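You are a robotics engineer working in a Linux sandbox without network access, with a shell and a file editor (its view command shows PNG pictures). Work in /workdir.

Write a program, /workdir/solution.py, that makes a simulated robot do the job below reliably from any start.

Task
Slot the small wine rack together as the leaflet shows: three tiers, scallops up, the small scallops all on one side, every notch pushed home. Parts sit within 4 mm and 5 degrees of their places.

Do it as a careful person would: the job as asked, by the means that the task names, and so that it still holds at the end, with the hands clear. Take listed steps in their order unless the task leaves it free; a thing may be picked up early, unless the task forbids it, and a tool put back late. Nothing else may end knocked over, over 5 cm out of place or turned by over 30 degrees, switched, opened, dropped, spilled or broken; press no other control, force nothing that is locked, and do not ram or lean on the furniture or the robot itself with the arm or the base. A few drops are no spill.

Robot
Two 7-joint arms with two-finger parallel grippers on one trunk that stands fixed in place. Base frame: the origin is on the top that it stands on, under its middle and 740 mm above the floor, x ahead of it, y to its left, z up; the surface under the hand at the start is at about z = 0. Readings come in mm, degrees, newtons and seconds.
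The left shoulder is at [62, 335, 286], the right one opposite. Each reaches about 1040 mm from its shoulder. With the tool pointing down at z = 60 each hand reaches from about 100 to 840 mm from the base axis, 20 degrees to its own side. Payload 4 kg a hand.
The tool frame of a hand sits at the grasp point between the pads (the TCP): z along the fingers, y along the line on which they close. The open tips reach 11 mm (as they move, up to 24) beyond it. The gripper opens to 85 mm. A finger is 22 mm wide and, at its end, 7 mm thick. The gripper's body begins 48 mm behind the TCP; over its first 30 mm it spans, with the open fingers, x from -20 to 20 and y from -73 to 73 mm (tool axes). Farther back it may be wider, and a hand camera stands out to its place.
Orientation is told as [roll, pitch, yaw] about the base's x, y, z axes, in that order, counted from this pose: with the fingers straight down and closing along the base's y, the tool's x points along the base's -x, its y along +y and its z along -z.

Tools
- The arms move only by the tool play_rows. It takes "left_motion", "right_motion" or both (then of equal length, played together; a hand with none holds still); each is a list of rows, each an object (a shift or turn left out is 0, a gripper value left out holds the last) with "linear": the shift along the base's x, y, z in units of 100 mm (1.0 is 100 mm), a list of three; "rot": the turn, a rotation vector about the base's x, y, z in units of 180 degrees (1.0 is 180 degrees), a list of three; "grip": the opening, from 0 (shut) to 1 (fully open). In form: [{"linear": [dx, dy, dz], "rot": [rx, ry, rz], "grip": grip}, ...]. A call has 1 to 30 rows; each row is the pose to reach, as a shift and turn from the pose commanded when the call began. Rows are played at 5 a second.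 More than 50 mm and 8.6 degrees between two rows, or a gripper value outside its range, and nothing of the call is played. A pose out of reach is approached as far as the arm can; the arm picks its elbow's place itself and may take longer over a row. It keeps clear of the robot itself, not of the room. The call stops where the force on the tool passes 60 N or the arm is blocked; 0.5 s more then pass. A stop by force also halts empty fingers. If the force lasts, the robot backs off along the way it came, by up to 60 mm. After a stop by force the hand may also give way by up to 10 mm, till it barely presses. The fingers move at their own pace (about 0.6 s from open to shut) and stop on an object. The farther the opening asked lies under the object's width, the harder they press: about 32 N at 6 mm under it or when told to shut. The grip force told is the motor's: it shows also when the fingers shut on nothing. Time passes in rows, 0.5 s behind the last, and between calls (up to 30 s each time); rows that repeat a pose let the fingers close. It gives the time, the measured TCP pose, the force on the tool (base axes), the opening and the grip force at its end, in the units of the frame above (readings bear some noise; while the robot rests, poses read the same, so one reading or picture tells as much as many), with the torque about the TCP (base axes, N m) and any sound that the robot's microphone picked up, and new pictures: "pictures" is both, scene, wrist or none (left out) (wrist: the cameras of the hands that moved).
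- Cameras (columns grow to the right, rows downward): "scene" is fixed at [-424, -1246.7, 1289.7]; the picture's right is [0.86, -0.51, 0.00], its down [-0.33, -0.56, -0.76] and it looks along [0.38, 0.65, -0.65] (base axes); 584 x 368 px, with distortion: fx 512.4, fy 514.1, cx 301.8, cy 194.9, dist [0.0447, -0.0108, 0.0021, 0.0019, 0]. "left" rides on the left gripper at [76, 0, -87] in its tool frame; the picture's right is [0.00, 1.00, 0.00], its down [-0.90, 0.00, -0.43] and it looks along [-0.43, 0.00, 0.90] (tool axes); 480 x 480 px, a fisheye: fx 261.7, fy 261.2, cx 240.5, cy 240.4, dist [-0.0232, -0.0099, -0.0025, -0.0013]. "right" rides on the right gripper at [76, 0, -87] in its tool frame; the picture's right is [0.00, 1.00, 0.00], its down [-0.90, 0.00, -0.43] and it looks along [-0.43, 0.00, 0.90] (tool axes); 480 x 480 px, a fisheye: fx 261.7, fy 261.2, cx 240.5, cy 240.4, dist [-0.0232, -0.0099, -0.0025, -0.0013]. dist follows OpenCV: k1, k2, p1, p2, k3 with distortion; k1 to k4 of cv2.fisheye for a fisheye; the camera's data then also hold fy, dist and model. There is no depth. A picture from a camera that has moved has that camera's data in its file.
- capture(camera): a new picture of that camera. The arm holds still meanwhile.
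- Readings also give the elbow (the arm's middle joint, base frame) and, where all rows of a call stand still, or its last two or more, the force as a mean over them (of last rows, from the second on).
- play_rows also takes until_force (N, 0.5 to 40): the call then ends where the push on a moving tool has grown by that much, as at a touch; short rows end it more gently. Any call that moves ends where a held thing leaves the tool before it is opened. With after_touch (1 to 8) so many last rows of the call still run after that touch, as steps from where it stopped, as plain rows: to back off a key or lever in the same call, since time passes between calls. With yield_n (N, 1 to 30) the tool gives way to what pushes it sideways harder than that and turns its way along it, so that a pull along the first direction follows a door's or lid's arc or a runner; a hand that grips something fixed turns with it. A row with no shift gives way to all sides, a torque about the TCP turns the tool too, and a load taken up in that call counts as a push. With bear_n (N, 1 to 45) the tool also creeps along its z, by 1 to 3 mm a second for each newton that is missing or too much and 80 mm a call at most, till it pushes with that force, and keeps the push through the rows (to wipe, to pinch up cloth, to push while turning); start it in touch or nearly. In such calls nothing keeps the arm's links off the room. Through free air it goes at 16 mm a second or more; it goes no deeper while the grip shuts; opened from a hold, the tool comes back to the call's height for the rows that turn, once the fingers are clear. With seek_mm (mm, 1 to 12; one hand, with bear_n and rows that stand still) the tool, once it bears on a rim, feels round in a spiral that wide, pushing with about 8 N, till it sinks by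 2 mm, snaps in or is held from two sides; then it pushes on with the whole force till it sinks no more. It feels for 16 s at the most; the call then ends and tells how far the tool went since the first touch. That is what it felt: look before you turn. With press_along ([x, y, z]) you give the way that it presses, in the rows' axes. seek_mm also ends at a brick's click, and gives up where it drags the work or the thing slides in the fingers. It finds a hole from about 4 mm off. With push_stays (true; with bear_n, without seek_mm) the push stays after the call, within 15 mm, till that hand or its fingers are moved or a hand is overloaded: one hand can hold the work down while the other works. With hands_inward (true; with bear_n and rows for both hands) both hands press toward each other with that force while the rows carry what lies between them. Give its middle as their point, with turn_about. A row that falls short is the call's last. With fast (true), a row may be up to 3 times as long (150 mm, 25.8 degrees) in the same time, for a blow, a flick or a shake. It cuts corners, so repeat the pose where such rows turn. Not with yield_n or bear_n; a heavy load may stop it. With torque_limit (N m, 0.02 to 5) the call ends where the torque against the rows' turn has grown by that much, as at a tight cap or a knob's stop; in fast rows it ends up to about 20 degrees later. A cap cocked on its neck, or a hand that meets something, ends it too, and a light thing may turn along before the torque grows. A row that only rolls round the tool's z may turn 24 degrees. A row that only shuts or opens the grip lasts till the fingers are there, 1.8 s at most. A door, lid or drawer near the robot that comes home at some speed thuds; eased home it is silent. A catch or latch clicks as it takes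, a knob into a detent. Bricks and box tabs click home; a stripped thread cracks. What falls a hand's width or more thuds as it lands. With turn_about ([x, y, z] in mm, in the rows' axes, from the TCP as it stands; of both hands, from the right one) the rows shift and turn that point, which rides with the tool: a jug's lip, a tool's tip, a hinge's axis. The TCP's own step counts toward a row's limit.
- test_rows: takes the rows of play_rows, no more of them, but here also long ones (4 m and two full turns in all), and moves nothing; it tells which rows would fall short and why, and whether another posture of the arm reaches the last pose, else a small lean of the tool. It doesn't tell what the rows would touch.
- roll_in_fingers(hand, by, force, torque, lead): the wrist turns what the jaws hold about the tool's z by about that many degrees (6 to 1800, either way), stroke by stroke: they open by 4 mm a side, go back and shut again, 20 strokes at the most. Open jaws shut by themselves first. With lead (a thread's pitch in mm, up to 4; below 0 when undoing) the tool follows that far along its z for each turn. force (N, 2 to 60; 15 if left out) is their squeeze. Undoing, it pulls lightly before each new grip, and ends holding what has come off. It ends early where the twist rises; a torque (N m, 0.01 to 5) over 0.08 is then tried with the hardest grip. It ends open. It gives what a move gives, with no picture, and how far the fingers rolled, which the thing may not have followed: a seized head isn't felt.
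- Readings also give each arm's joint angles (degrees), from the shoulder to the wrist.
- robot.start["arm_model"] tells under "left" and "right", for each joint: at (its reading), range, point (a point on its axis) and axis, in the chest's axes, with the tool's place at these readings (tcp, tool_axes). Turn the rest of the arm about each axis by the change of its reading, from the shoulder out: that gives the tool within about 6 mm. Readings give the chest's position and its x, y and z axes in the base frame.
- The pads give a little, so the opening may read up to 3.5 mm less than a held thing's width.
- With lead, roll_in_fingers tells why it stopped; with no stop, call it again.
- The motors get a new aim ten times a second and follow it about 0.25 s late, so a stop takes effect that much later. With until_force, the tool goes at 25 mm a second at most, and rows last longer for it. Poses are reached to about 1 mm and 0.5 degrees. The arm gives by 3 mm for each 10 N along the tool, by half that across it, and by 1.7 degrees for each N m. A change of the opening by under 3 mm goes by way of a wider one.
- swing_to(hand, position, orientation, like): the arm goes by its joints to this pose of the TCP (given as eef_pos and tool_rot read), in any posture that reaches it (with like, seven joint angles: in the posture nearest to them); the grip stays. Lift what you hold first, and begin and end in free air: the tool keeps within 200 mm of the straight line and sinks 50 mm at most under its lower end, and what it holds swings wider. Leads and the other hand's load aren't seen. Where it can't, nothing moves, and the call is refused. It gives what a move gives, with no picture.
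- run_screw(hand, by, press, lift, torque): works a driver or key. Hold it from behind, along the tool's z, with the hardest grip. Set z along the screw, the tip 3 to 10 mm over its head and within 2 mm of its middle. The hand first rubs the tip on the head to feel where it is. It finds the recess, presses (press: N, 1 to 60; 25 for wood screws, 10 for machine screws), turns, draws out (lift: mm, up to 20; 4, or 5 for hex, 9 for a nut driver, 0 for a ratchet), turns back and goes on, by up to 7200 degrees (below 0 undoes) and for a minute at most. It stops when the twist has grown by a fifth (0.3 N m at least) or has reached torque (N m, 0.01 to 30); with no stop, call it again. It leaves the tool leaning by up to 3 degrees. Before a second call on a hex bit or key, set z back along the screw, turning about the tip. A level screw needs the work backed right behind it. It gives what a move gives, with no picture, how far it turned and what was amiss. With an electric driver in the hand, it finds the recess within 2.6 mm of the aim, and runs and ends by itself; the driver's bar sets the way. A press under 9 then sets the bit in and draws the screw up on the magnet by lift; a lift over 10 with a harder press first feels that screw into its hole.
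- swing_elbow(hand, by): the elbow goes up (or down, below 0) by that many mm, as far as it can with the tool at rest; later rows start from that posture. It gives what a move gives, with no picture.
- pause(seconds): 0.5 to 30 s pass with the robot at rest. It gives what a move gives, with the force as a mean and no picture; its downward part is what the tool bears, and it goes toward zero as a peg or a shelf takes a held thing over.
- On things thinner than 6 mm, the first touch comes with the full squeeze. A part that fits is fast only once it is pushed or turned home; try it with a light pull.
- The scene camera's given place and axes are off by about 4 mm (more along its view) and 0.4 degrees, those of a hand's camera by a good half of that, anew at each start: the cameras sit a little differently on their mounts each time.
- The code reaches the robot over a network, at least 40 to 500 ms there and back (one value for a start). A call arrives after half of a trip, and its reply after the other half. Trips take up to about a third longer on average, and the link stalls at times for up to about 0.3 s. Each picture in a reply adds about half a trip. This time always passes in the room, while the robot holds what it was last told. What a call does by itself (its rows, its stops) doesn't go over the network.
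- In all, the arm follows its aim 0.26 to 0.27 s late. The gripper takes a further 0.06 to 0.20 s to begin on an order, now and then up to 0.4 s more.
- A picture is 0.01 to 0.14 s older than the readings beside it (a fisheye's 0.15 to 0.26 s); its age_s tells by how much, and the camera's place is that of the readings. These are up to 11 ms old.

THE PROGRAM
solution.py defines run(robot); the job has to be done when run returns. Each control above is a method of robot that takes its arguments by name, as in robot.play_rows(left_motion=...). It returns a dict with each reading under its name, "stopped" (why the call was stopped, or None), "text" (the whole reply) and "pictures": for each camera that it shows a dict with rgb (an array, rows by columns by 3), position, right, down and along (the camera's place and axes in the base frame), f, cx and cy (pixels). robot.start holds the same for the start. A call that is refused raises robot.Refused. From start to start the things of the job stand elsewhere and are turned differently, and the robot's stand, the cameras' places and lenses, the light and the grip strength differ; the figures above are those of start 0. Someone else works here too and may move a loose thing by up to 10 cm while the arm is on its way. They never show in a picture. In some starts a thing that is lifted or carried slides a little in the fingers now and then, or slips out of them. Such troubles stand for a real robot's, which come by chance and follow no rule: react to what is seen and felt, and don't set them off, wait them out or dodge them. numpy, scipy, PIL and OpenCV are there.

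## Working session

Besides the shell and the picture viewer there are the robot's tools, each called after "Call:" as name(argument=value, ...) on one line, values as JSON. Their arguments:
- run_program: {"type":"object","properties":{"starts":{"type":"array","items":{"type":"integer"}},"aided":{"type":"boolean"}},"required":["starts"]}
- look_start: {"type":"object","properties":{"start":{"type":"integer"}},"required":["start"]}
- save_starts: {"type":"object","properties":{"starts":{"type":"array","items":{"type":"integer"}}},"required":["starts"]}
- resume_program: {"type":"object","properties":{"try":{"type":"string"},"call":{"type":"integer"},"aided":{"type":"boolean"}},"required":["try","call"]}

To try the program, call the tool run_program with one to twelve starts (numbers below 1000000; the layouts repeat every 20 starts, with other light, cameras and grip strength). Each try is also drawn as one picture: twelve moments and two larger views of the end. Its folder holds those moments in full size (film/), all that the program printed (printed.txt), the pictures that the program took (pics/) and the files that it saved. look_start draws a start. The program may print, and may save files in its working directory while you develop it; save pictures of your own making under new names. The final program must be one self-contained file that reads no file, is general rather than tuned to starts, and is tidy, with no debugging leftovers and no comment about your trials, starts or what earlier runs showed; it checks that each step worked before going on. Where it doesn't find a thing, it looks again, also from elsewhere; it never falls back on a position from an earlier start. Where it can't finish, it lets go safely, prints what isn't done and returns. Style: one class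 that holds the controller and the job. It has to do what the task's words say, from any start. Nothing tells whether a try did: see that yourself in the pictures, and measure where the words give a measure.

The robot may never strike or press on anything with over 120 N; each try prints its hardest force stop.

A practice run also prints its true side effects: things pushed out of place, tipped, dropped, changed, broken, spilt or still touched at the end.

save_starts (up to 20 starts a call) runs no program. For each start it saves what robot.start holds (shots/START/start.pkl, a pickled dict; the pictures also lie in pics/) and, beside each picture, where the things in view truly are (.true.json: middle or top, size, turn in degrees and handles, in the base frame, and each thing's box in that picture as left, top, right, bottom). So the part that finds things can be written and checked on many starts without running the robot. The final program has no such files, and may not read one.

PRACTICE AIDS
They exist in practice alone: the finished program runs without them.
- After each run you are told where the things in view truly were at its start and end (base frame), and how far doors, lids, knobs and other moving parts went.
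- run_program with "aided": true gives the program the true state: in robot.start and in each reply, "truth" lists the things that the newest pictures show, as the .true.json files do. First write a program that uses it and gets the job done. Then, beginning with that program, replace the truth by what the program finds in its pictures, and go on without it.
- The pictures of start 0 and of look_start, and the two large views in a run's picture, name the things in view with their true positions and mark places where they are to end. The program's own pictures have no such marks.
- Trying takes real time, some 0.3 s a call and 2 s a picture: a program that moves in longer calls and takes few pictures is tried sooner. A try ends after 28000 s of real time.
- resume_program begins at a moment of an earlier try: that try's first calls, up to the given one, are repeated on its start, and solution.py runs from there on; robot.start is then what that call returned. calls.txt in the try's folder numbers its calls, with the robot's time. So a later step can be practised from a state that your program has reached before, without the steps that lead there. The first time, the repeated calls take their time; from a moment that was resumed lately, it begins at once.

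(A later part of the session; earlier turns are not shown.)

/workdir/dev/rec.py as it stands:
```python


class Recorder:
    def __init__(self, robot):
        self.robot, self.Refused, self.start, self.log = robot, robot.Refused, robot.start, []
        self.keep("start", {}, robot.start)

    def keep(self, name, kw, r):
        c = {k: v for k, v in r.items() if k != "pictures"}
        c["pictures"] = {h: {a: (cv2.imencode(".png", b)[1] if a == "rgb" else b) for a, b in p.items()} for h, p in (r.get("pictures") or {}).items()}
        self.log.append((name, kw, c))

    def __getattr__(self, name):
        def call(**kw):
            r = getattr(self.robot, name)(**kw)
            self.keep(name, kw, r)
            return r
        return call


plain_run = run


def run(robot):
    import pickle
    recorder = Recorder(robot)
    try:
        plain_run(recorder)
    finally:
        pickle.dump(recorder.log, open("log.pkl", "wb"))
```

View /workdir/view/a.png

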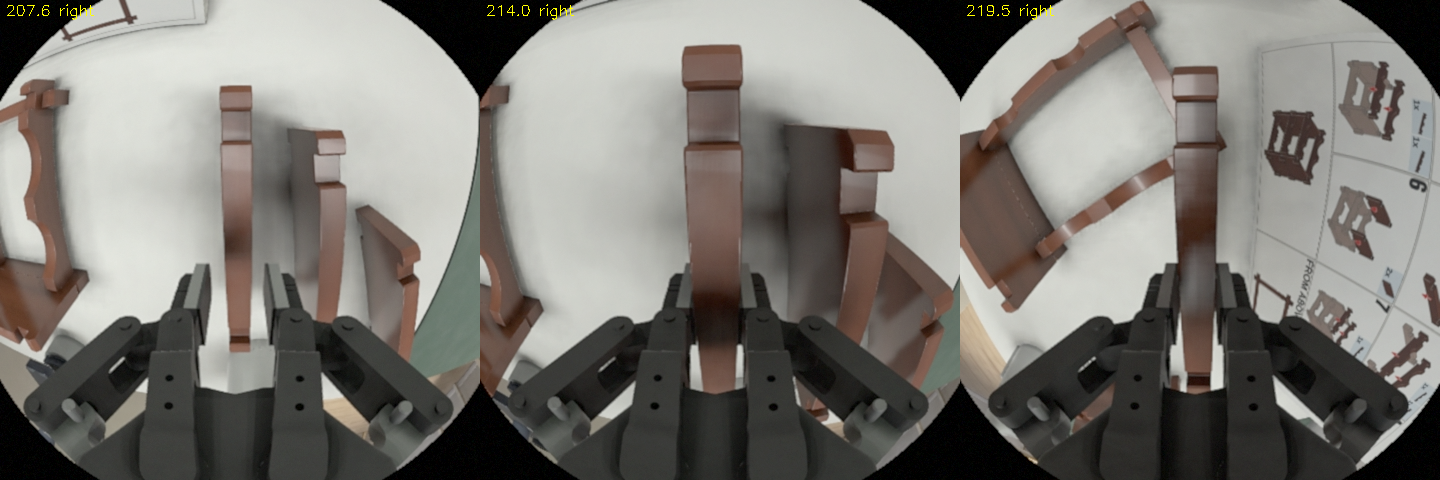

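```bash
cd /workdir/dev; wc -l src/*.py; cat build.py; cat src/00_head.py src/05_init.py src/10_motion.py
```

```text
  118 src/00_head.py
   13 src/05_init.py
  103 src/10_motion.py
  152 src/15_room.py
  240 src/20_vision.py
   38 src/30_survey.py
  143 src/35_find.py
  209 src/40_plan.py
  231 src/50_job.py
 1247 total
import glob,sys,re
S=sorted(glob.glob('/workdir/dev/src/*.py'))
t=open(S[0]).read()+'class RackBuilder:\n'+''.join(open(f).read() for f in S[1:])+'\n\ndef run(robot):\n    RackBuilder(robot).work()\n'
if 'final' in sys.argv: t=''.join(l for l in t.splitlines(True) if '#DBG' not in l); t=re.sub(r'\n{4,}','\n\n\n',t)
else: t+=open('/workdir/dev/rec.py').read()
compile(t,'s','exec');open('/workdir/solution.py','w').write(t);print(len(t.splitlines()),'lines')
"""Slot the small wine rack together with two arms, guided by the hand cameras and by touch."""
from types import SimpleNamespace as Record

import cv2
import numpy as np
from scipy.linalg import block_diag
from scipy.spatial.transform import Rotation

HANDS = ("left", "right")

# Boards, in mm.  A board's own frame: x along it, y across it, z up from the middle of its lower edge.
THICK = 18.0
NOTCH_WIDTH, NOTCH_DEPTH, NOTCH_INSET, LEAD_IN, CORNER = 19.4, 11.0, 24.0, 0.7, 5.0
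SCALLOP_AT = 48.0
BOARDS = {  # length, height, notched below, scallop (half width, depth)
    "foot": (205.0, 33.6, False, None),
    "side": (205.0, 101.6, True, None),
    "neck": (272.0, 43.6, True, (16.7, 14.0)),
    "bottle": (272.0, 43.6, True, (35.8, 20.0)),
}
STOCK = ["side"] * 4 + ["neck"] * 3 + ["bottle"] * 3 + ["foot"] * 2
TIERS = [("foot", "foot"), ("neck", "bottle"), ("side", "side"), ("neck", "bottle"), ("side", "side"), ("neck", "bottle")]
LEVELS = [0.0, 12.0, 34.0, 114.0, 136.0, 216.0]
OVERLAP = 2 * NOTCH_DEPTH

# How far a fit may take a board from its expected pose: shifts (mm) and turns (degrees) in its own frame.
STANDING_GIVE = np.array([9.0, 9.0, 0.01, 0.001, 0.001, 5.0])
RACK_GIVE = np.array([1.0, 1.0, 0.01, 0.2, 0.001, 0.5])
FIRM_GIVE = np.array([2.0, 0.05, 0.1, 0.05, 0.05, 0.05])
HELD_GIVE = np.array([4.0, 0.3, 4.0, 0.2, 4.0, 0.2])
# The same for a camera on its mount, with the blur of its edges (pixels): at first, and from one fit to the next.
MOUNT_GIVE = np.array([2.0, 2.0, 2.0, 0.25, 0.25, 0.25, 0.3])
MOUNT_WANDER = np.array([0.2, 0.2, 0.2, 0.02, 0.02, 0.02, 0.08])

# The table, and the leaflet that leans on it.  Drawings: from and to across the sheet, from and to up its slope.
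TABLE_WIDTH, TABLE_BACK, TABLE_FRONT, GRID = 1200.0, -70.0, 700.0, 3.0
SHEET_WIDTH, SHEET_HEIGHT, SHEET_LEAN, SHEET_DEPTH = 420.0, 297.0, 27.0, 193.0
DRAWINGS = [(70, 133, 25, 88), (-145, -55, 18, 28), (-145, -55, 73, 83), (-65, -55, 18, 83), (-145, -135, 18, 83),
            (120, 182, 110, 160), (22, 72, 110, 160), (-76, -28, 110, 160)]

# Hands.
SHOULDERS = {"left": np.array([60.0, 330.0, 286.0]), "right": np.array([60.0, -330.0, 286.0])}
UPPER_ARM, FOREARM, WRIST_TO_TCP, FULL_OPENING = 421.0, 314.5, 309.5, 85.0
TOOL_DOWN = np.diag([-1.0, 1.0, -1.0])
LENS_AT = np.array([75.85, 0.0, -87.0])
LENS_AXES = np.array([[0.0, -0.9026, -0.4305], [1.0, 0.0, 0.0], [0.0, -0.4305, 0.9026]])
SURVEY_HEIGHT, SURVEY_STEP, TRAVEL_HEIGHT = 300.0, 118.0, 140.0
APPROACH_OPENING, TOUCH, PUSH, GIVE_PER_NEWTON = 27.0, 6.0, 12.0, 0.3
SWEEPS = [  # stations: x, step along the table, z, yaw
    [(280, 1, 300, -90)] + [(255, step, 300, -180) for step in range(5)] + [(255, 3.5, 180, -180)],
    [(380, step, 340, -180) for step in (3.5, 2.5, 1.5, 0.5)] + [(300, step, 340, -90) for step in (1.5, 3)]]
NUDGES = [(0, 0, 0), (0, 0, 0), (0, 1, 0), (0, -1, 0), (1, 0, 0), (-1, 0, 0), (0, 0, 0.5), (0, 0, -0.5)]
TALL = 2000.0
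DETOURS = [(bulge, timing) for bulge in ((0, 0), (40, 0), (0, -60), (40, -60), (90, 0), (90, -120), (-40, 0))
           for timing in (0.0, 0.5, -0.5)]
HAND_SECTIONS = [  # in the tool frame: z from and to, x from and to, half width from and to
    (24, 18, -11, 11, 21, 26), (18, -11, -11, 11, 26, 27), (-11, -20, -17, 17, 28, 47), (-20, -70, -23, 23, 47, 69),
    (-70, -80, -23, 23, 69, 69), (-72, -135, -58, 46, 46, 46), (-76, -135, 46, 100, 17, 17),
    (-135, -170, -50, 80, 49, 49), (-170, -260, -50, 50, 50, 50), (-260, -360, -62, 62, 62, 62)]


def frame(axes=np.eye(3), origin=(0.0, 0.0, 0.0)):
    pose = np.eye(4)
    pose[:3, :3], pose[:3, 3] = axes, origin
    return pose


def turn(axis, degrees):
    return Rotation.from_euler(axis, degrees, degrees=True).as_matrix()


def upright(x, y, yaw, z=0.0):
    return frame(turn("z", yaw), (x, y, z))


def tool_pose(x, y, z, yaw, tilt=0.0):
    """The tool pointing down, then tilted about the line on which its fingers close."""
    return frame(turn("z", yaw) @ TOOL_DOWN @ turn("y", -tilt), (x, y, z))


def twist(values):
    """The pose for a shift (mm) and a rotation vector (degrees)."""
    return frame(Rotation.from_rotvec(values[3:], degrees=True).as_matrix(), values[:3])


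def untwist(pose):
    return np.r_[pose[:3, 3], Rotation.from_matrix(pose[:3, :3]).as_rotvec(degrees=True)]


def inverse(pose):
    return frame(pose[:3, :3].T, -pose[:3, :3].T @ pose[:3, 3])


def apply(pose, points):
    return np.asarray(points, float) @ pose[:3, :3].T + pose[:3, 3]


def yaw_of(pose):
    return np.degrees(np.arctan2(pose[1, 0], pose[0, 0]))


def wrap(angle, period=360.0):
    return (angle + period / 2) % period - period / 2


def raised(pose, by):
    return frame(pose[:3, :3], pose[:3, 3] + (0, 0, by))


def both_ways(pose):
    """A board's pose, and the same with its ends exchanged."""
    return pose, pose @ frame(turn("z", 180))


def corners(xs, ys, zs):
    return np.stack(np.meshgrid(xs, ys, zs, indexing="ij"), axis=-1).reshape(-1, 3).astype(float)


    """The controller for both arms, and the job."""

    def __init__(self, robot):
        self.robot, self.state = robot, dict(robot.start, pictures=dict(robot.start["pictures"]))
        self.shapes = {kind: self.make_shape(kind) for kind in BOARDS}
        self.holds = {kind: self.make_holds(kind) for kind in BOARDS}
        self.hand_points, self.slots = self.make_hand(), self.make_slots()
        self.aim = {hand: self.tool(hand) for hand in HANDS}
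        self.mount = {hand: np.eye(4) for hand in HANDS}
        self.fringe = {hand: -0.4 for hand in HANDS}
        self.mount_trust = np.diag(np.tile(MOUNT_GIVE, 2) ** -2.0)
        self.parts, self.leaflet, self.site, self.table_left = [], None, None, TALL
        self.in_doubt = False

    # ------------------------------------------------------------------ readings and plain moves

    def tool(self, hand):
        return frame(turn("xyz", self.state[hand + "_tool_rot"]) @ TOOL_DOWN, self.state[hand + "_eef_pos"])

    def opening(self, hand):
        return float(self.state[hand + "_grip_width"])

    def play(self, paths, opening=None, rest=0, pictures=False, **options):
        """Play a list of tool poses for each hand named, then rest; tell why it stopped, if it did."""
        count = max(len(path) for path in paths.values()) + rest
        paths = {hand: list(path) + [path[-1]] * (count - len(path)) for hand, path in paths.items()}
        done, stopped = 0, None
        while done < count and not stopped:
            size = min(30, count - done)
            for path in paths.values():
                turns = [np.linalg.norm(untwist(inverse(a) @ b)[3:])
                         for a, b in zip(path[done:done + size], path[done + 1:done + size])]
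                size = min(size, 1 + int((np.cumsum(turns) < 150).sum()))
            for hand, path in paths.items():
                options[hand + "_motion"] = [self.row(hand, pose, opening) for pose in path[done:done + size]]
                self.aim[hand] = path[done + size - 1]
            done += size
            if pictures and done == count:
                options["pictures"] = "wrist"
            self.state = self.robot.play_rows(**options)
            stopped = self.state["stopped"]
            if stopped and "until_force" not in options: print('  STOP', self.state['time'], stopped)  #DBG
        lag = max(np.linalg.norm((self.tool(hand) - self.aim[hand])[:3, 3]) for hand in paths)
        if lag > 2.5 and not stopped and "bear_n" not in options:
            self.state = self.robot.pause(seconds=0.5)
        for hand in paths:
            self.track_aim(hand, touching="bear_n" in options or bool(stopped and "until_force" in options))
        return stopped

    def row(self, hand, pose, opening):
        spin = Rotation.from_matrix(pose[:3, :3] @ self.aim[hand][:3, :3].T).as_rotvec(degrees=True)
        row = {"linear": ((pose - self.aim[hand])[:3, 3] / 100).tolist(), "rot": (spin / 180).tolist()}
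        if opening is not None:
            row["grip"] = float(opening / FULL_OPENING)
        return row

    def track_aim(self, hand, touching):
        """Rows count from the commanded pose, which no reading tells: keep an estimate of it."""
        if touching:
            depth = GIVE_PER_NEWTON * max(self.state[hand + "_ft_force"][2], 0)
            self.aim[hand] = raised(self.aim[hand], (self.tool(hand) - self.aim[hand])[2, 3] - depth)
        error = untwist(inverse(self.aim[hand]) @ self.tool(hand))
        if touching:
            error[2] = 0
        astray = np.linalg.norm(error[:3]) > 4 or np.linalg.norm(error[3:]) > 2
        if astray: print('  ASTRAY', self.state['time'], hand, error, self.state[hand + '_joint angles'])  #DBG
        self.aim[hand] = self.aim[hand] @ twist(error * (1.0 if astray else 0.0 if touching else 0.25))

    @staticmethod
    def paced(poses, step=46.0, degrees=8.0):
        """Rows along a list of nearby poses, starting and ending gently."""
        moves = np.array([untwist(inverse(a) @ b) for a, b in zip(poses, poses[1:])])
        cost = np.maximum(np.linalg.norm(moves[:, :3], axis=1) / step, np.linalg.norm(moves[:, 3:], axis=1) / degrees)
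        marks = np.r_[0, np.cumsum(cost + 1e-9)]
        speeds = [1.0]
        while sum(speeds) < marks[-1] or (len(speeds) == 1 and marks[-1] > 0.3):
            count = len(speeds) + 1
            speeds = [min(1.0, 0.5 * (i + 1), 0.2 + 0.4 * (count - 1 - i)) for i in range(count)]
        rows = []
        for mark in np.cumsum(speeds) / sum(speeds) * marks[-1]:
            i = min(np.searchsorted(marks, mark) - 1, len(moves) - 1)
            rows.append(poses[i] @ twist(moves[i] * (mark - marks[i]) / (marks[i + 1] - marks[i])))
        return rows

    def move(self, hand, goal, step=30.0, **options):
        """A short straight move."""
        return self.play({hand: self.paced([self.aim[hand], goal], step)}, **options)

    def travel(self, goals, floor=0.0, **options):
        """Take the hands to their goals over whatever is in the way; tell whether they got there."""
        paths = {}
        for hand, goal in goals.items():
            across = self.route(hand, goal, floor)
            paths[hand] = (self.paced([self.aim[hand], across[0]], 36.0) + self.paced(across)
                           + self.paced([across[-1], goal], 36.0))
        stopped = self.play(paths, rest=1, **options)
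        return not stopped and all(np.linalg.norm((self.tool(hand) - goal)[:3, 3]) < 8 for hand, goal in goals.items())

    def settle(self, hand, goal):
        """The joints move in small steps: try for the step nearest to the goal; tell whether nothing was in the way."""
        for _ in range(4):
            if self.move(hand, goal, 8.0, rest=1, until_force=TOUCH):
                return False
            error = np.abs(untwist(inverse(goal) @ self.tool(hand)))
            if error[0] < 0.6 and error[1] + 2 * error[5] < 0.9:
                break
        return True

    def set_fingers(self, hand, opening, **options):
        self.play({hand: [self.aim[hand]]}, opening=opening, rest=1, **options)

    def look(self, hand):
        """The picture that came with the last move, or else a new one."""
        pictures = self.state.get("pictures") or {}
        picture = pictures.pop(hand, None) or self.robot.capture(camera=hand)["pictures"][hand]
        return self.make_view(hand, picture)
```

```bash
cd /workdir/dev; cat src/15_room.py src/30_survey.py src/40_plan.py
```

```text
    # ------------------------------------------------------------------ reach

    @staticmethod
    def wrist_from_shoulder(hand, pose):
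        return pose[:3, 3] - WRIST_TO_TCP * pose[:3, 2] - SHOULDERS[hand]

    def winding(self, hand, pose):
        """The wrist's bearing from the shoulder, and how far its last joint is wound (it can go from 0 to 360)."""
        offset = self.wrist_from_shoulder(hand, pose)
        bearing = np.degrees(np.arctan2(offset[1], offset[0]))
        return bearing, (bearing - np.degrees(np.arctan2(-pose[0, 1], pose[1, 1]))) % 360

    def strain(self, hand, pose):
        """A cost that grows near the limits of the arm, taken with its elbow up; infinite beyond them."""
        wrist = self.wrist_from_shoulder(hand, pose)
        distance, radius = np.linalg.norm(wrist), np.hypot(*wrist[:2])
        if not 250 < distance < 715 or radius < 150 or wrist[0] < 20:
            return np.inf
        outward = np.r_[wrist[:2] / radius, 0]
        slope = np.arctan2(wrist[2], radius) - np.arccos(
            (FOREARM ** 2 + distance ** 2 - UPPER_ARM ** 2) / (2 * FOREARM * distance))
        hinge = np.cross(np.cos(slope) * outward + (0, 0, np.sin(slope)), pose[:3, 2])
        wound = np.degrees(np.arctan2(hinge @ pose[:3, 0], hinge @ pose[:3, 1])) % 360
        slack = 180 - max(abs(wound - 180), abs(self.winding(hand, pose)[1] - 180))
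        if np.cross(outward, hinge)[2] < 0.12 or slack < 32:
            return np.inf
        return max(275 - distance, distance - 670, 0) / 20 + max(55 - slack, 0) / 15

    # ------------------------------------------------------------------ clearance

    @staticmethod
    def make_hand():
        """Points on the outside of the fingers, the gripper, its camera and the wrist, in the tool frame."""
        rings = []
        for z_from, z_to, back, front, narrow, wide in HAND_SECTIONS:
            spacing = 12 if z_from > -130 else 24
            for z, half in np.linspace((z_from, narrow), (z_to, wide), 2 + (z_from - z_to) // spacing):
                xs, ys = np.linspace(back, front, 2 + (front - back) // 13), np.linspace(-half, half, 2 + int(half / 7))
                rings += [corners(xs, (-half, half), (z,)), corners((back, front), ys, (z,))]
        return np.vstack(rings)

    @staticmethod
    def column(pose, low, high, radius=0.0):
        """An obstacle that stands on the table and holds this box: middle, direction, half sizes, rounding, top."""
        level = upright(0, 0, yaw_of(pose))
        points = apply(inverse(level) @ pose, corners(*zip(low, high)))
        low, high = points.min(axis=0), points.max(axis=0)
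        return np.r_[apply(level, (low + high) / 2)[:2], level[:2, 0], (high - low)[:2] / 2, radius, high[2]]

    def part_column(self, kind, pose):
        return self.column(pose, self.shapes[kind].low, self.shapes[kind].high)

    def fixtures(self):
        """The walls beside and beyond the table, the robot's own posts and the leaflet, as columns."""
        origin = np.eye(4)
        columns = [self.column(origin, (-900, self.table_left + 25, 0), (1900, 2000, TALL)),
                   self.column(origin, (0, 0, 0), (0, 0, TALL), 45), self.column(origin, (0, -20, 0), (73, 20, 122), 5)]
        columns += [self.column(frame(origin=at), (0, 0, 0), (0, 0, TALL), 52) for at in SHOULDERS.values()]
        if self.leaflet is not None:
            columns.append(self.column(origin, (self.table_front() + 20, -2000, 0), (1900, 2000, TALL)))
            lean, half = np.radians(SHEET_LEAN), SHEET_WIDTH / 2
            for slope in np.arange(0, SHEET_HEIGHT, 33):
                columns.append(self.column(self.leaflet, (slope * np.sin(lean), -half, 0),
                                           (SHEET_DEPTH, half, (slope + 33) * np.cos(lean)), 6))
        return columns

    def table_front(self):
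        """The table reaches at least as far as the leaflet that stands on it."""
        return self.leaflet[0, 3] + SHEET_DEPTH

    def rest_pose(self, hand):
        return tool_pose(330, min(self.table_left - 150, 540) if hand == "left" else -500, 330, -180)

    def resting_hand(self, hand):
        """The column that the other hand fills while this one works."""
        return self.column(self.rest_pose(HANDS[hand == "left"]), (-10, 0, 0), (40, 0, -TALL), 75)

    @staticmethod
    def gaps(points, columns):
        """From each column (first axis) to each point: the level distance, and the height over its top."""
        x, y, cos, sin, half_length, half_width, radius, top = np.reshape(columns, (-1, 8)).T[..., None]
        along = np.abs((points[:, 0] - x) * cos + (points[:, 1] - y) * sin) - half_length
        across = np.abs((points[:, 1] - y) * cos - (points[:, 0] - x) * sin) - half_width
        level = np.hypot(np.maximum(along, 0), np.maximum(across, 0)) + np.minimum(np.maximum(along, across), 0)
        return level - radius, points[:, 2] - top

    def clearance(self, points, columns):
        """The least distance from the points to each column."""
        columns, middle = np.array(columns), points.mean(axis=0)
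        result = self.gaps(middle[None], columns)[0][:, 0] - np.linalg.norm((points - middle)[:, :2], axis=1).max()
        near = result < 40
        result[near] = np.maximum(*self.gaps(points, columns[near])).min(axis=1)
        return result

    # ------------------------------------------------------------------ routes

    def crossing(self, hand, goal, bulge, timing):
        """Tool poses from here to the goal, with the wrist wound the way it can go.

        The line bulges by so many mm along x and y; timing shifts the turn toward its start or its end."""
        start = self.aim[hand]
        (bearing, winding), (end_bearing, end_winding) = self.winding(hand, start), self.winding(hand, goal)
        wound = 180 + self.state[hand + "_joint angles"][6] * (1 if hand == "left" else -1)
        yaws = np.array([bearing - wound - wrap(winding - wound), end_bearing - end_winding])
        leans = [turn("z", -yaw) @ pose[:3, :3] for yaw, pose in zip(yaws, (start, goal))]
        lean = Rotation.from_matrix(leans[0].T @ leans[1]).as_rotvec()
        span = np.linalg.norm((goal - start)[:2, 3]) + 2 * np.linalg.norm(bulge)
        poses = []
        for share in np.linspace(0, 1, 3 + int(max(span / 20, abs(yaws[1] - yaws[0]) / 6))):
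            turned = np.clip((share - max(timing, 0)) / (1 - abs(timing)), 0, 1)
            axes = turn("z", yaws @ (1 - turned, turned)) @ leans[0] @ Rotation.from_rotvec(lean * turned).as_matrix()
            place = (start + share * (goal - start))[:3, 3] + np.r_[bulge, 0] * np.sin(np.pi * share)
            poses.append(frame(axes, place))
        return poses

    def route(self, hand, goal, floor):
        """The lowest crossing to the goal that keeps the hand and its load clear of everything."""
        body = np.vstack([self.hand_points] + [apply(part.pose, self.shapes[part.kind].hull)
                                               for part in self.parts if part.held == hand])
        columns = np.array(self.fixtures() + [self.part_column(p.kind, p.pose) for p in self.parts if not p.held])
        tall = columns[:, -1] >= TALL
        margins = np.minimum(*(self.clearance(apply(end, body), columns[tall]) for end in (self.aim[hand], goal)))
        best = None
        for bulge, timing in DETOURS:
            poses = self.crossing(hand, goal, bulge, timing)
            needed = []
            for pose in poses:
                level, over = self.gaps(apply(pose, body), columns[~tall])
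                needed.append(max(floor, pose[2, 3] + 22 - min(over[level < 18].min(initial=TALL), apply(pose, body)[:, 2].min())))
            needed = np.array(needed)
            needed[[0, -1]] = np.maximum(needed[[0, -1]], (self.aim[hand][2, 3], goal[2, 3]))
            needed = np.minimum(np.maximum.accumulate(needed), np.maximum.accumulate(needed[::-1])[::-1])
            apart = np.abs(np.subtract.outer(*[np.arange(len(poses))] * 2))
            heights = (needed - 18 * np.maximum(apart - 1, 0)).max(axis=1)
            fault = 0.0
            for index, (pose, height) in enumerate(zip(poses, heights)):
                pose[2, 3] = height
                wrist = self.wrist_from_shoulder(hand, pose)
                radius, least = np.hypot(*wrist[:2]), np.sqrt(max(255.0 ** 2 - wrist[2] ** 2, 150.0 ** 2))
                if radius < least and 0 < index < len(poses) - 1:
                    pose[:2, 3] += wrist[:2] * (least / radius - 1)
                shortfall = np.minimum(margins, 25) - 2 - self.clearance(apply(pose, body), columns[tall])
                fault = max(fault, shortfall.max(), np.linalg.norm(wrist) - 725,
                            abs(self.winding(hand, pose)[1] - 180) - 165 if 0.2 < index / len(poses) and timing else 0)
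            if best is None or fault < best[0]:
                best = fault, poses
            if fault <= 0:
                break
        self.route_fault = best[0], bulge, timing  #DBG
        if best[0] > 0: print('  ROUTE fault', self.route_fault)  #DBG
        return best[1]
    # ------------------------------------------------------------------ finding things

    def table_reach(self, view):
        """How far to the left this view shows the table, and whether it shows the table's edge there."""
        eye = self.camera(view)[:3, 3]
        xs, ys = np.arange(140.0, 640.0, 8.0), np.arange(eye[1] - 40, eye[1] + 480, 3.0)
        pixels = self.project(view, corners(xs, ys, (0,))).reshape(len(xs), len(ys), 2)
        plain = view.free & ~(cv2.dilate(np.uint8(view.wood), np.ones((5, 5), np.uint8)) > 0)
        light, usable = np.log(self.lookup(view.light, pixels) + 0.02), self.lookup(plain, pixels)
        usable = usable[:, 4:] & usable[:, :-4]
        rows = usable.sum(axis=0)
        drop = (np.clip(light[:, :-4] - light[:, 4:], -0.2, 0.2) * usable).sum(axis=0) / np.maximum(rows, 20)
        edges = np.flatnonzero((drop > 0.1) & (rows >= 8))
        if len(edges):
            return ys[edges[0] + drop[edges[0]:edges[0] + 5].argmax() + 2], True
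        seen = np.flatnonzero(rows >= 20)
        return (ys[seen[-1]] if len(seen) else eye[1]), False

    def find_wall(self):
        """Move the left hand outward till it sees the table's left edge; a wall stands just beyond it."""
        views = [self.look("left")]
        reach, seen = self.table_reach(views[0])
        while not seen and len(views) < 5:
            self.travel({"left": tool_pose(380, reach - 150, SURVEY_HEIGHT, 0)}, pictures=True)
            views.append(self.look("left"))
            reach, seen = self.table_reach(views[-1])
        self.table_left = reach
        return views

    def sweep(self, stations):
        """Take both hands along the table, side by side, and look down at each station (x, step, z, yaw)."""
        views = []
        for x, step, z, yaw in stations:
            left = self.table_left - 150 - SURVEY_STEP * step
            self.travel({"left": tool_pose(x, left, z, yaw), "right": tool_pose(x, left - 4 * SURVEY_STEP, z, yaw)},
                        floor=min(z, 200), opening=FULL_OPENING, pictures=True)
            views += [self.look(hand) for hand in HANDS]
        return views

    # ------------------------------------------------------------------ planning

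    @staticmethod
    def make_slots():
        """The twelve places in the rack, in the leaflet's order, in a frame with x along the rails."""
        slots = []
        for tier, (kinds, level) in enumerate(zip(TIERS, LEVELS)):
            for kind, side in zip(kinds, (1, -1)):
                out = side * (BOARDS["side" if tier % 2 else "neck"][0] / 2 - NOTCH_INSET)
                pose = upright(0, out, 0, level) if tier % 2 else upright(out, 0, 90, level)
                slots.append(Record(kind=kind, tier=tier, local=pose, part=None))
        return slots

    def loose(self):
        return [part for part in self.parts if not part.held and part.slot is None]

    def make_holds(self, kind):
        """Ways to grip a standing board from above, best first: (cost, the tool's pose in the board's frame)."""
        shape, holds = self.shapes[kind], []
        for offset in (0, 22, -22, 44, -44):
            top = np.flatnonzero(shape.raster[:, int((shape.length / 2 + offset) * 4)]).max() / 4
            for z in {max(top + rise, 29.0) for rise in (-10, 0, 6)}:
                for tilt in (0, 15, -15, 30, -30):
                    cost = (tilt / 15) ** 2 + (offset / 22) ** 2 + (z - top + 10) / 10
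                    holds.append((cost, tool_pose(offset, 0, z + abs(tilt) / 15, -180, tilt)))
        return sorted(holds, key=lambda hold: hold[0])

    def surroundings(self, hand, part):
        """All that a hand has to keep clear of while it deals with this part; the loose parts come first."""
        loose = [other for other in self.loose() if other is not part]
        seated = [other for other in self.parts if other.slot is not None and other is not part]
        columns = [self.part_column(other.kind, other.pose) for other in loose + seated]
        return Record(loose=loose, seated=slice(len(loose), len(columns)),
                      columns=np.array(columns + self.fixtures() + [self.resting_hand(hand)]))

    def rate(self, hand, pose, hold, around, load=None):
        """The cost of having the hand on a board at this pose, and the loose parts that would have to go first.

        With a load, that kind of board is brought there, and needs room too."""
        tool = pose @ hold
        cost = max(self.strain(hand, tool), self.strain(hand, raised(tool, 75)))
        if cost == np.inf:
            return cost, []
        room = self.clearance(apply(tool, self.hand_points), around.columns)
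        if load:
            room_for_board = self.clearance(apply(pose, self.shapes[load].hull), around.columns) - 6
            room_for_board[around.seated] = TALL
            room = np.minimum(room - 2, room_for_board)
        if room[len(around.loose):].min() < 2.5:
            return np.inf, []
        blockers = [part for part, gap in zip(around.loose, room) if gap < 2.5]
        return cost + 20 * len(blockers) + 0.35 * max(10 - room[room >= 2.5].min(), 0), blockers

    def best_move(self, part, targets, limit=np.inf):
        """The cheapest way to bring a part to one of these targets (cost, pose, slot), if any is under the limit."""
        best = None
        for hand in HANDS:
            around = self.surroundings(hand, part)
            for hold_cost, hold in self.holds[part.kind]:
                if hold_cost >= limit:
                    break
                for source in both_ways(part.pose):
                    pick_cost, in_the_way = self.rate(hand, source, hold, around)
                    for target_cost, pose, slot in targets:
                        for target in both_ways(pose):
                            winding = self.winding(hand, source @ hold), self.winding(hand, target @ hold)
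                            turning = abs(np.subtract(*winding[0]) - np.subtract(*winding[1]))
                            cost = hold_cost + pick_cost + target_cost + turning / 150
                            if cost < limit:
                                place_cost, blockers = self.rate(hand, target, hold, around, part.kind)
                                if cost + place_cost < limit:
                                    limit = cost + place_cost
                                    best = Record(cost=limit, hand=hand, part=part, hold=hold, source=source,
                                                  target=target, slot=slot, blockers=in_the_way + blockers)
        return best

    def slot_targets(self, part, slots):
        """The slots that suit a part: near parts are taken first, and go to the far side first."""
        near = np.linalg.norm((part.pose - self.site)[:2, 3]) / 60
        return [(near - np.linalg.norm((part.pose - self.site @ slot.local)[:2, 3]) / 300, self.site @ slot.local, slot)
                for slot in slots if slot.kind == part.kind]

    def site_column(self):
        half = np.array([BOARDS["neck"][0], BOARDS["side"][0], 0]) / 2
        return self.column(self.site, -half, half)

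    @staticmethod
    def spread_over(places, points):
        """Level points, once for each place (x, y, yaw)."""
        turned = (points[:, 0] + 1j * points[:, 1]) * np.exp(1j * np.radians(places[:, 2:]))
        return np.stack(np.broadcast_arrays(turned.real + places[:, :1], turned.imag + places[:, 1:2], points[:, 2]), -1)

    def choose_site(self):
        """Where to build: within reach of the hands that fetch the parts, with the fewest parts in the way."""
        places = corners(np.arange(240, 400, 10), np.arange(-240, 280, 10), np.arange(-75, 91, 15))
        costs = np.abs(places[:, 1] - np.clip(self.table_left - TABLE_WIDTH / 2, -60, 60)) / 150
        costs += np.abs(places[:, 0] - 310) / 80 + np.abs(np.sin(np.radians(2 * places[:, 2]))) / 2
        half = np.array([BOARDS["neck"][0], BOARDS["side"][0]]) / 2
        turns = np.radians(places[:, 2])
        columns = np.c_[places[:, :2], np.cos(turns), np.sin(turns), np.tile([*half, 0, 0], (len(places), 1))]
        grips = np.array([slot.local[:3, 3] + (0, 0, self.shapes[slot.kind].height) for slot in self.slots])
        wrists = self.spread_over(places, grips) + (0, 0, WRIST_TO_TCP)
        serves = {hand: (np.linalg.norm(wrists - at, axis=2) > 265) & (np.linalg.norm(wrists + (0, 0, 75) - at, axis=2) < 700)
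                  for hand, at in SHOULDERS.items()}
        costs[~(serves["left"] | serves["right"]).all(axis=1)] = np.inf
        for part in self.loose():
            suited = [slot.kind == part.kind for slot in self.slots]
            direct = sum(serves[hand][:, suited].mean(axis=1) for hand, at in SHOULDERS.items()
                         if 120 < np.linalg.norm(part.pose[:2, 3] - at[:2]) < 680)
            costs += 10 * (1 - np.minimum(direct, 1))
            if part.kind != "foot":
                gap = self.gaps(apply(part.pose, self.shapes[part.kind].hull[::4]), columns)[0]
                spare = gap.min(axis=1) - (35 if part.kind == "side" else 12)
                costs += np.where(spare < 0, 10, np.maximum(35 - spare, 0) / 12)
        best = np.inf, None
        for index in np.argsort(costs):
            if costs[index] >= best[0]:
                break
            site, cost = upright(*places[index]), costs[index]
            around = Record(loose=[], seated=slice(0), columns=np.array(self.fixtures()))
            for slot in self.slots:
                if cost < best[0]:
                    cost += min(self.rate(hand, pose, self.holds[slot.kind][0][1], around, slot.kind)[0]
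                                for hand in HANDS for pose in both_ways(site @ slot.local)) / 2
            if cost < best[0]:
                best = cost, site
        if best[1] is None:
            raise RuntimeError("there is no place for the rack")
        self.site = best[1]
        self.site_cost = best[0]  #DBG

    def free_spots(self, part, near):
        """Places on the table, out of everything's way, where a part could wait, as targets with their costs."""
        places = corners(np.arange(160, self.table_front(), 20), self.table_left - np.arange(40, TABLE_WIDTH - 30, 20),
                         (0, 45, 90, 135))
        line = corners(np.linspace(-1, 1, 13) * self.shapes[part.kind].length / 2, (0,), (0,))
        points = self.spread_over(places, line).reshape(-1, 3)
        others = [other for other in self.parts if other is not part and not other.held]
        columns = [self.part_column(other.kind, other.pose) for other in others] + self.fixtures() + [self.site_column()]
        columns.append(self.column(np.eye(4), (-900, -2000, 0), (1900, self.table_left - TABLE_WIDTH, 0)))
        wanted = [80 if (other.kind == "side") != (part.kind == "side") else 50 for other in others]
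        wanted += [60] * (len(columns) - len(others) - 2) + [100, 60]
        spare = np.min([self.gaps(points, column)[0].reshape(len(places), -1).min(axis=1) - gap
                        for column, gap in zip(columns, wanted)], axis=0)
        costs = np.linalg.norm(places[:, :2] - near[:2, 3], axis=1) / 200 + np.maximum(-spare, 0) / 5
        return [(costs[index], upright(*places[index]), None) for index in np.argsort(costs) if spare[index] > -18]

    def can_serve(self, kind, pose, slots):
        """Whether a board that stands here is within reach of a hand that reaches one of these slots."""
        hold = self.holds[kind][0][1]
        return any(all(min(self.strain(hand, raised(way @ hold, lift)) for way in both_ways(place)) < np.inf
                       for place in (pose, self.site @ slot.local) for lift in (0, 75))
                   for hand in HANDS for slot in slots)

    def open_slots(self, kinds):
        """The empty slots for these kinds in the lowest tier that has any."""
        slots = [slot for slot in self.slots if slot.kind in kinds and slot.part is None]
        return [slot for slot in slots if slot.tier == slots[0].tier]

    def parking_move(self, part):
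        """The best way to set a part aside where it can be fetched from later."""
        slots = self.open_slots([part.kind])
        best, tried = None, []
        for cost, pose, _ in self.free_spots(part, part.pose):
            if len(tried) == 12 or (best and cost >= best.cost):
                break
            if (all(np.linalg.norm((pose - other)[:2, 3]) > 90 for other in tried)
                    and self.can_serve(part.kind, pose, slots)):
                tried.append(pose)
                best = self.best_move(part, [(cost, pose, None)], best.cost if best else np.inf) or best
        return best

    def walled_in(self, move):
        """A loose part that the hands could no longer take once this move is done."""
        column = self.part_column(move.part.kind, move.target)
        for part in self.loose():
            if part is not move.part and self.gaps(part.pose[None, :3, 3], column)[0] < 150:
                costs = []
                for hand in HANDS:
                    around = self.surroundings(hand, part)
                    around.columns = np.vstack([around.columns, column])
                    costs += [self.rate(hand, way, hold, around)[0]
                              for _, hold in self.holds[part.kind][:9] for way in both_ways(part.pose)]
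                if min(costs) == np.inf:
                    return part
        return None

    def next_move(self):
        """The next part of the leaflet's order into its slot, or else a part that has to be set aside before."""
        slots = self.open_slots(BOARDS)
        parts = [part for part in self.loose() if self.slot_targets(part, slots)]
        if not parts:
            raise RuntimeError(f"a {slots[0].kind} board can't be found")
        move = None
        for part in sorted(parts, key=lambda part: np.linalg.norm((part.pose - self.site)[:2, 3])):
            move = self.best_move(part, self.slot_targets(part, slots), move.cost if move else np.inf) or move
        if move is None:
            waiting = parts
        else:
            waiting = move.blockers or [part for part in [self.walled_in(move)] if part]
            if not waiting:
                return move
        for part in waiting:
            aside = self.parking_move(part)
            if aside and not aside.blockers:
                return aside
            waiting += [other for other in (aside.blockers if aside else []) if all(other is not p for p in waiting)]
        raise RuntimeError("a board is out of reach or hemmed in")
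```

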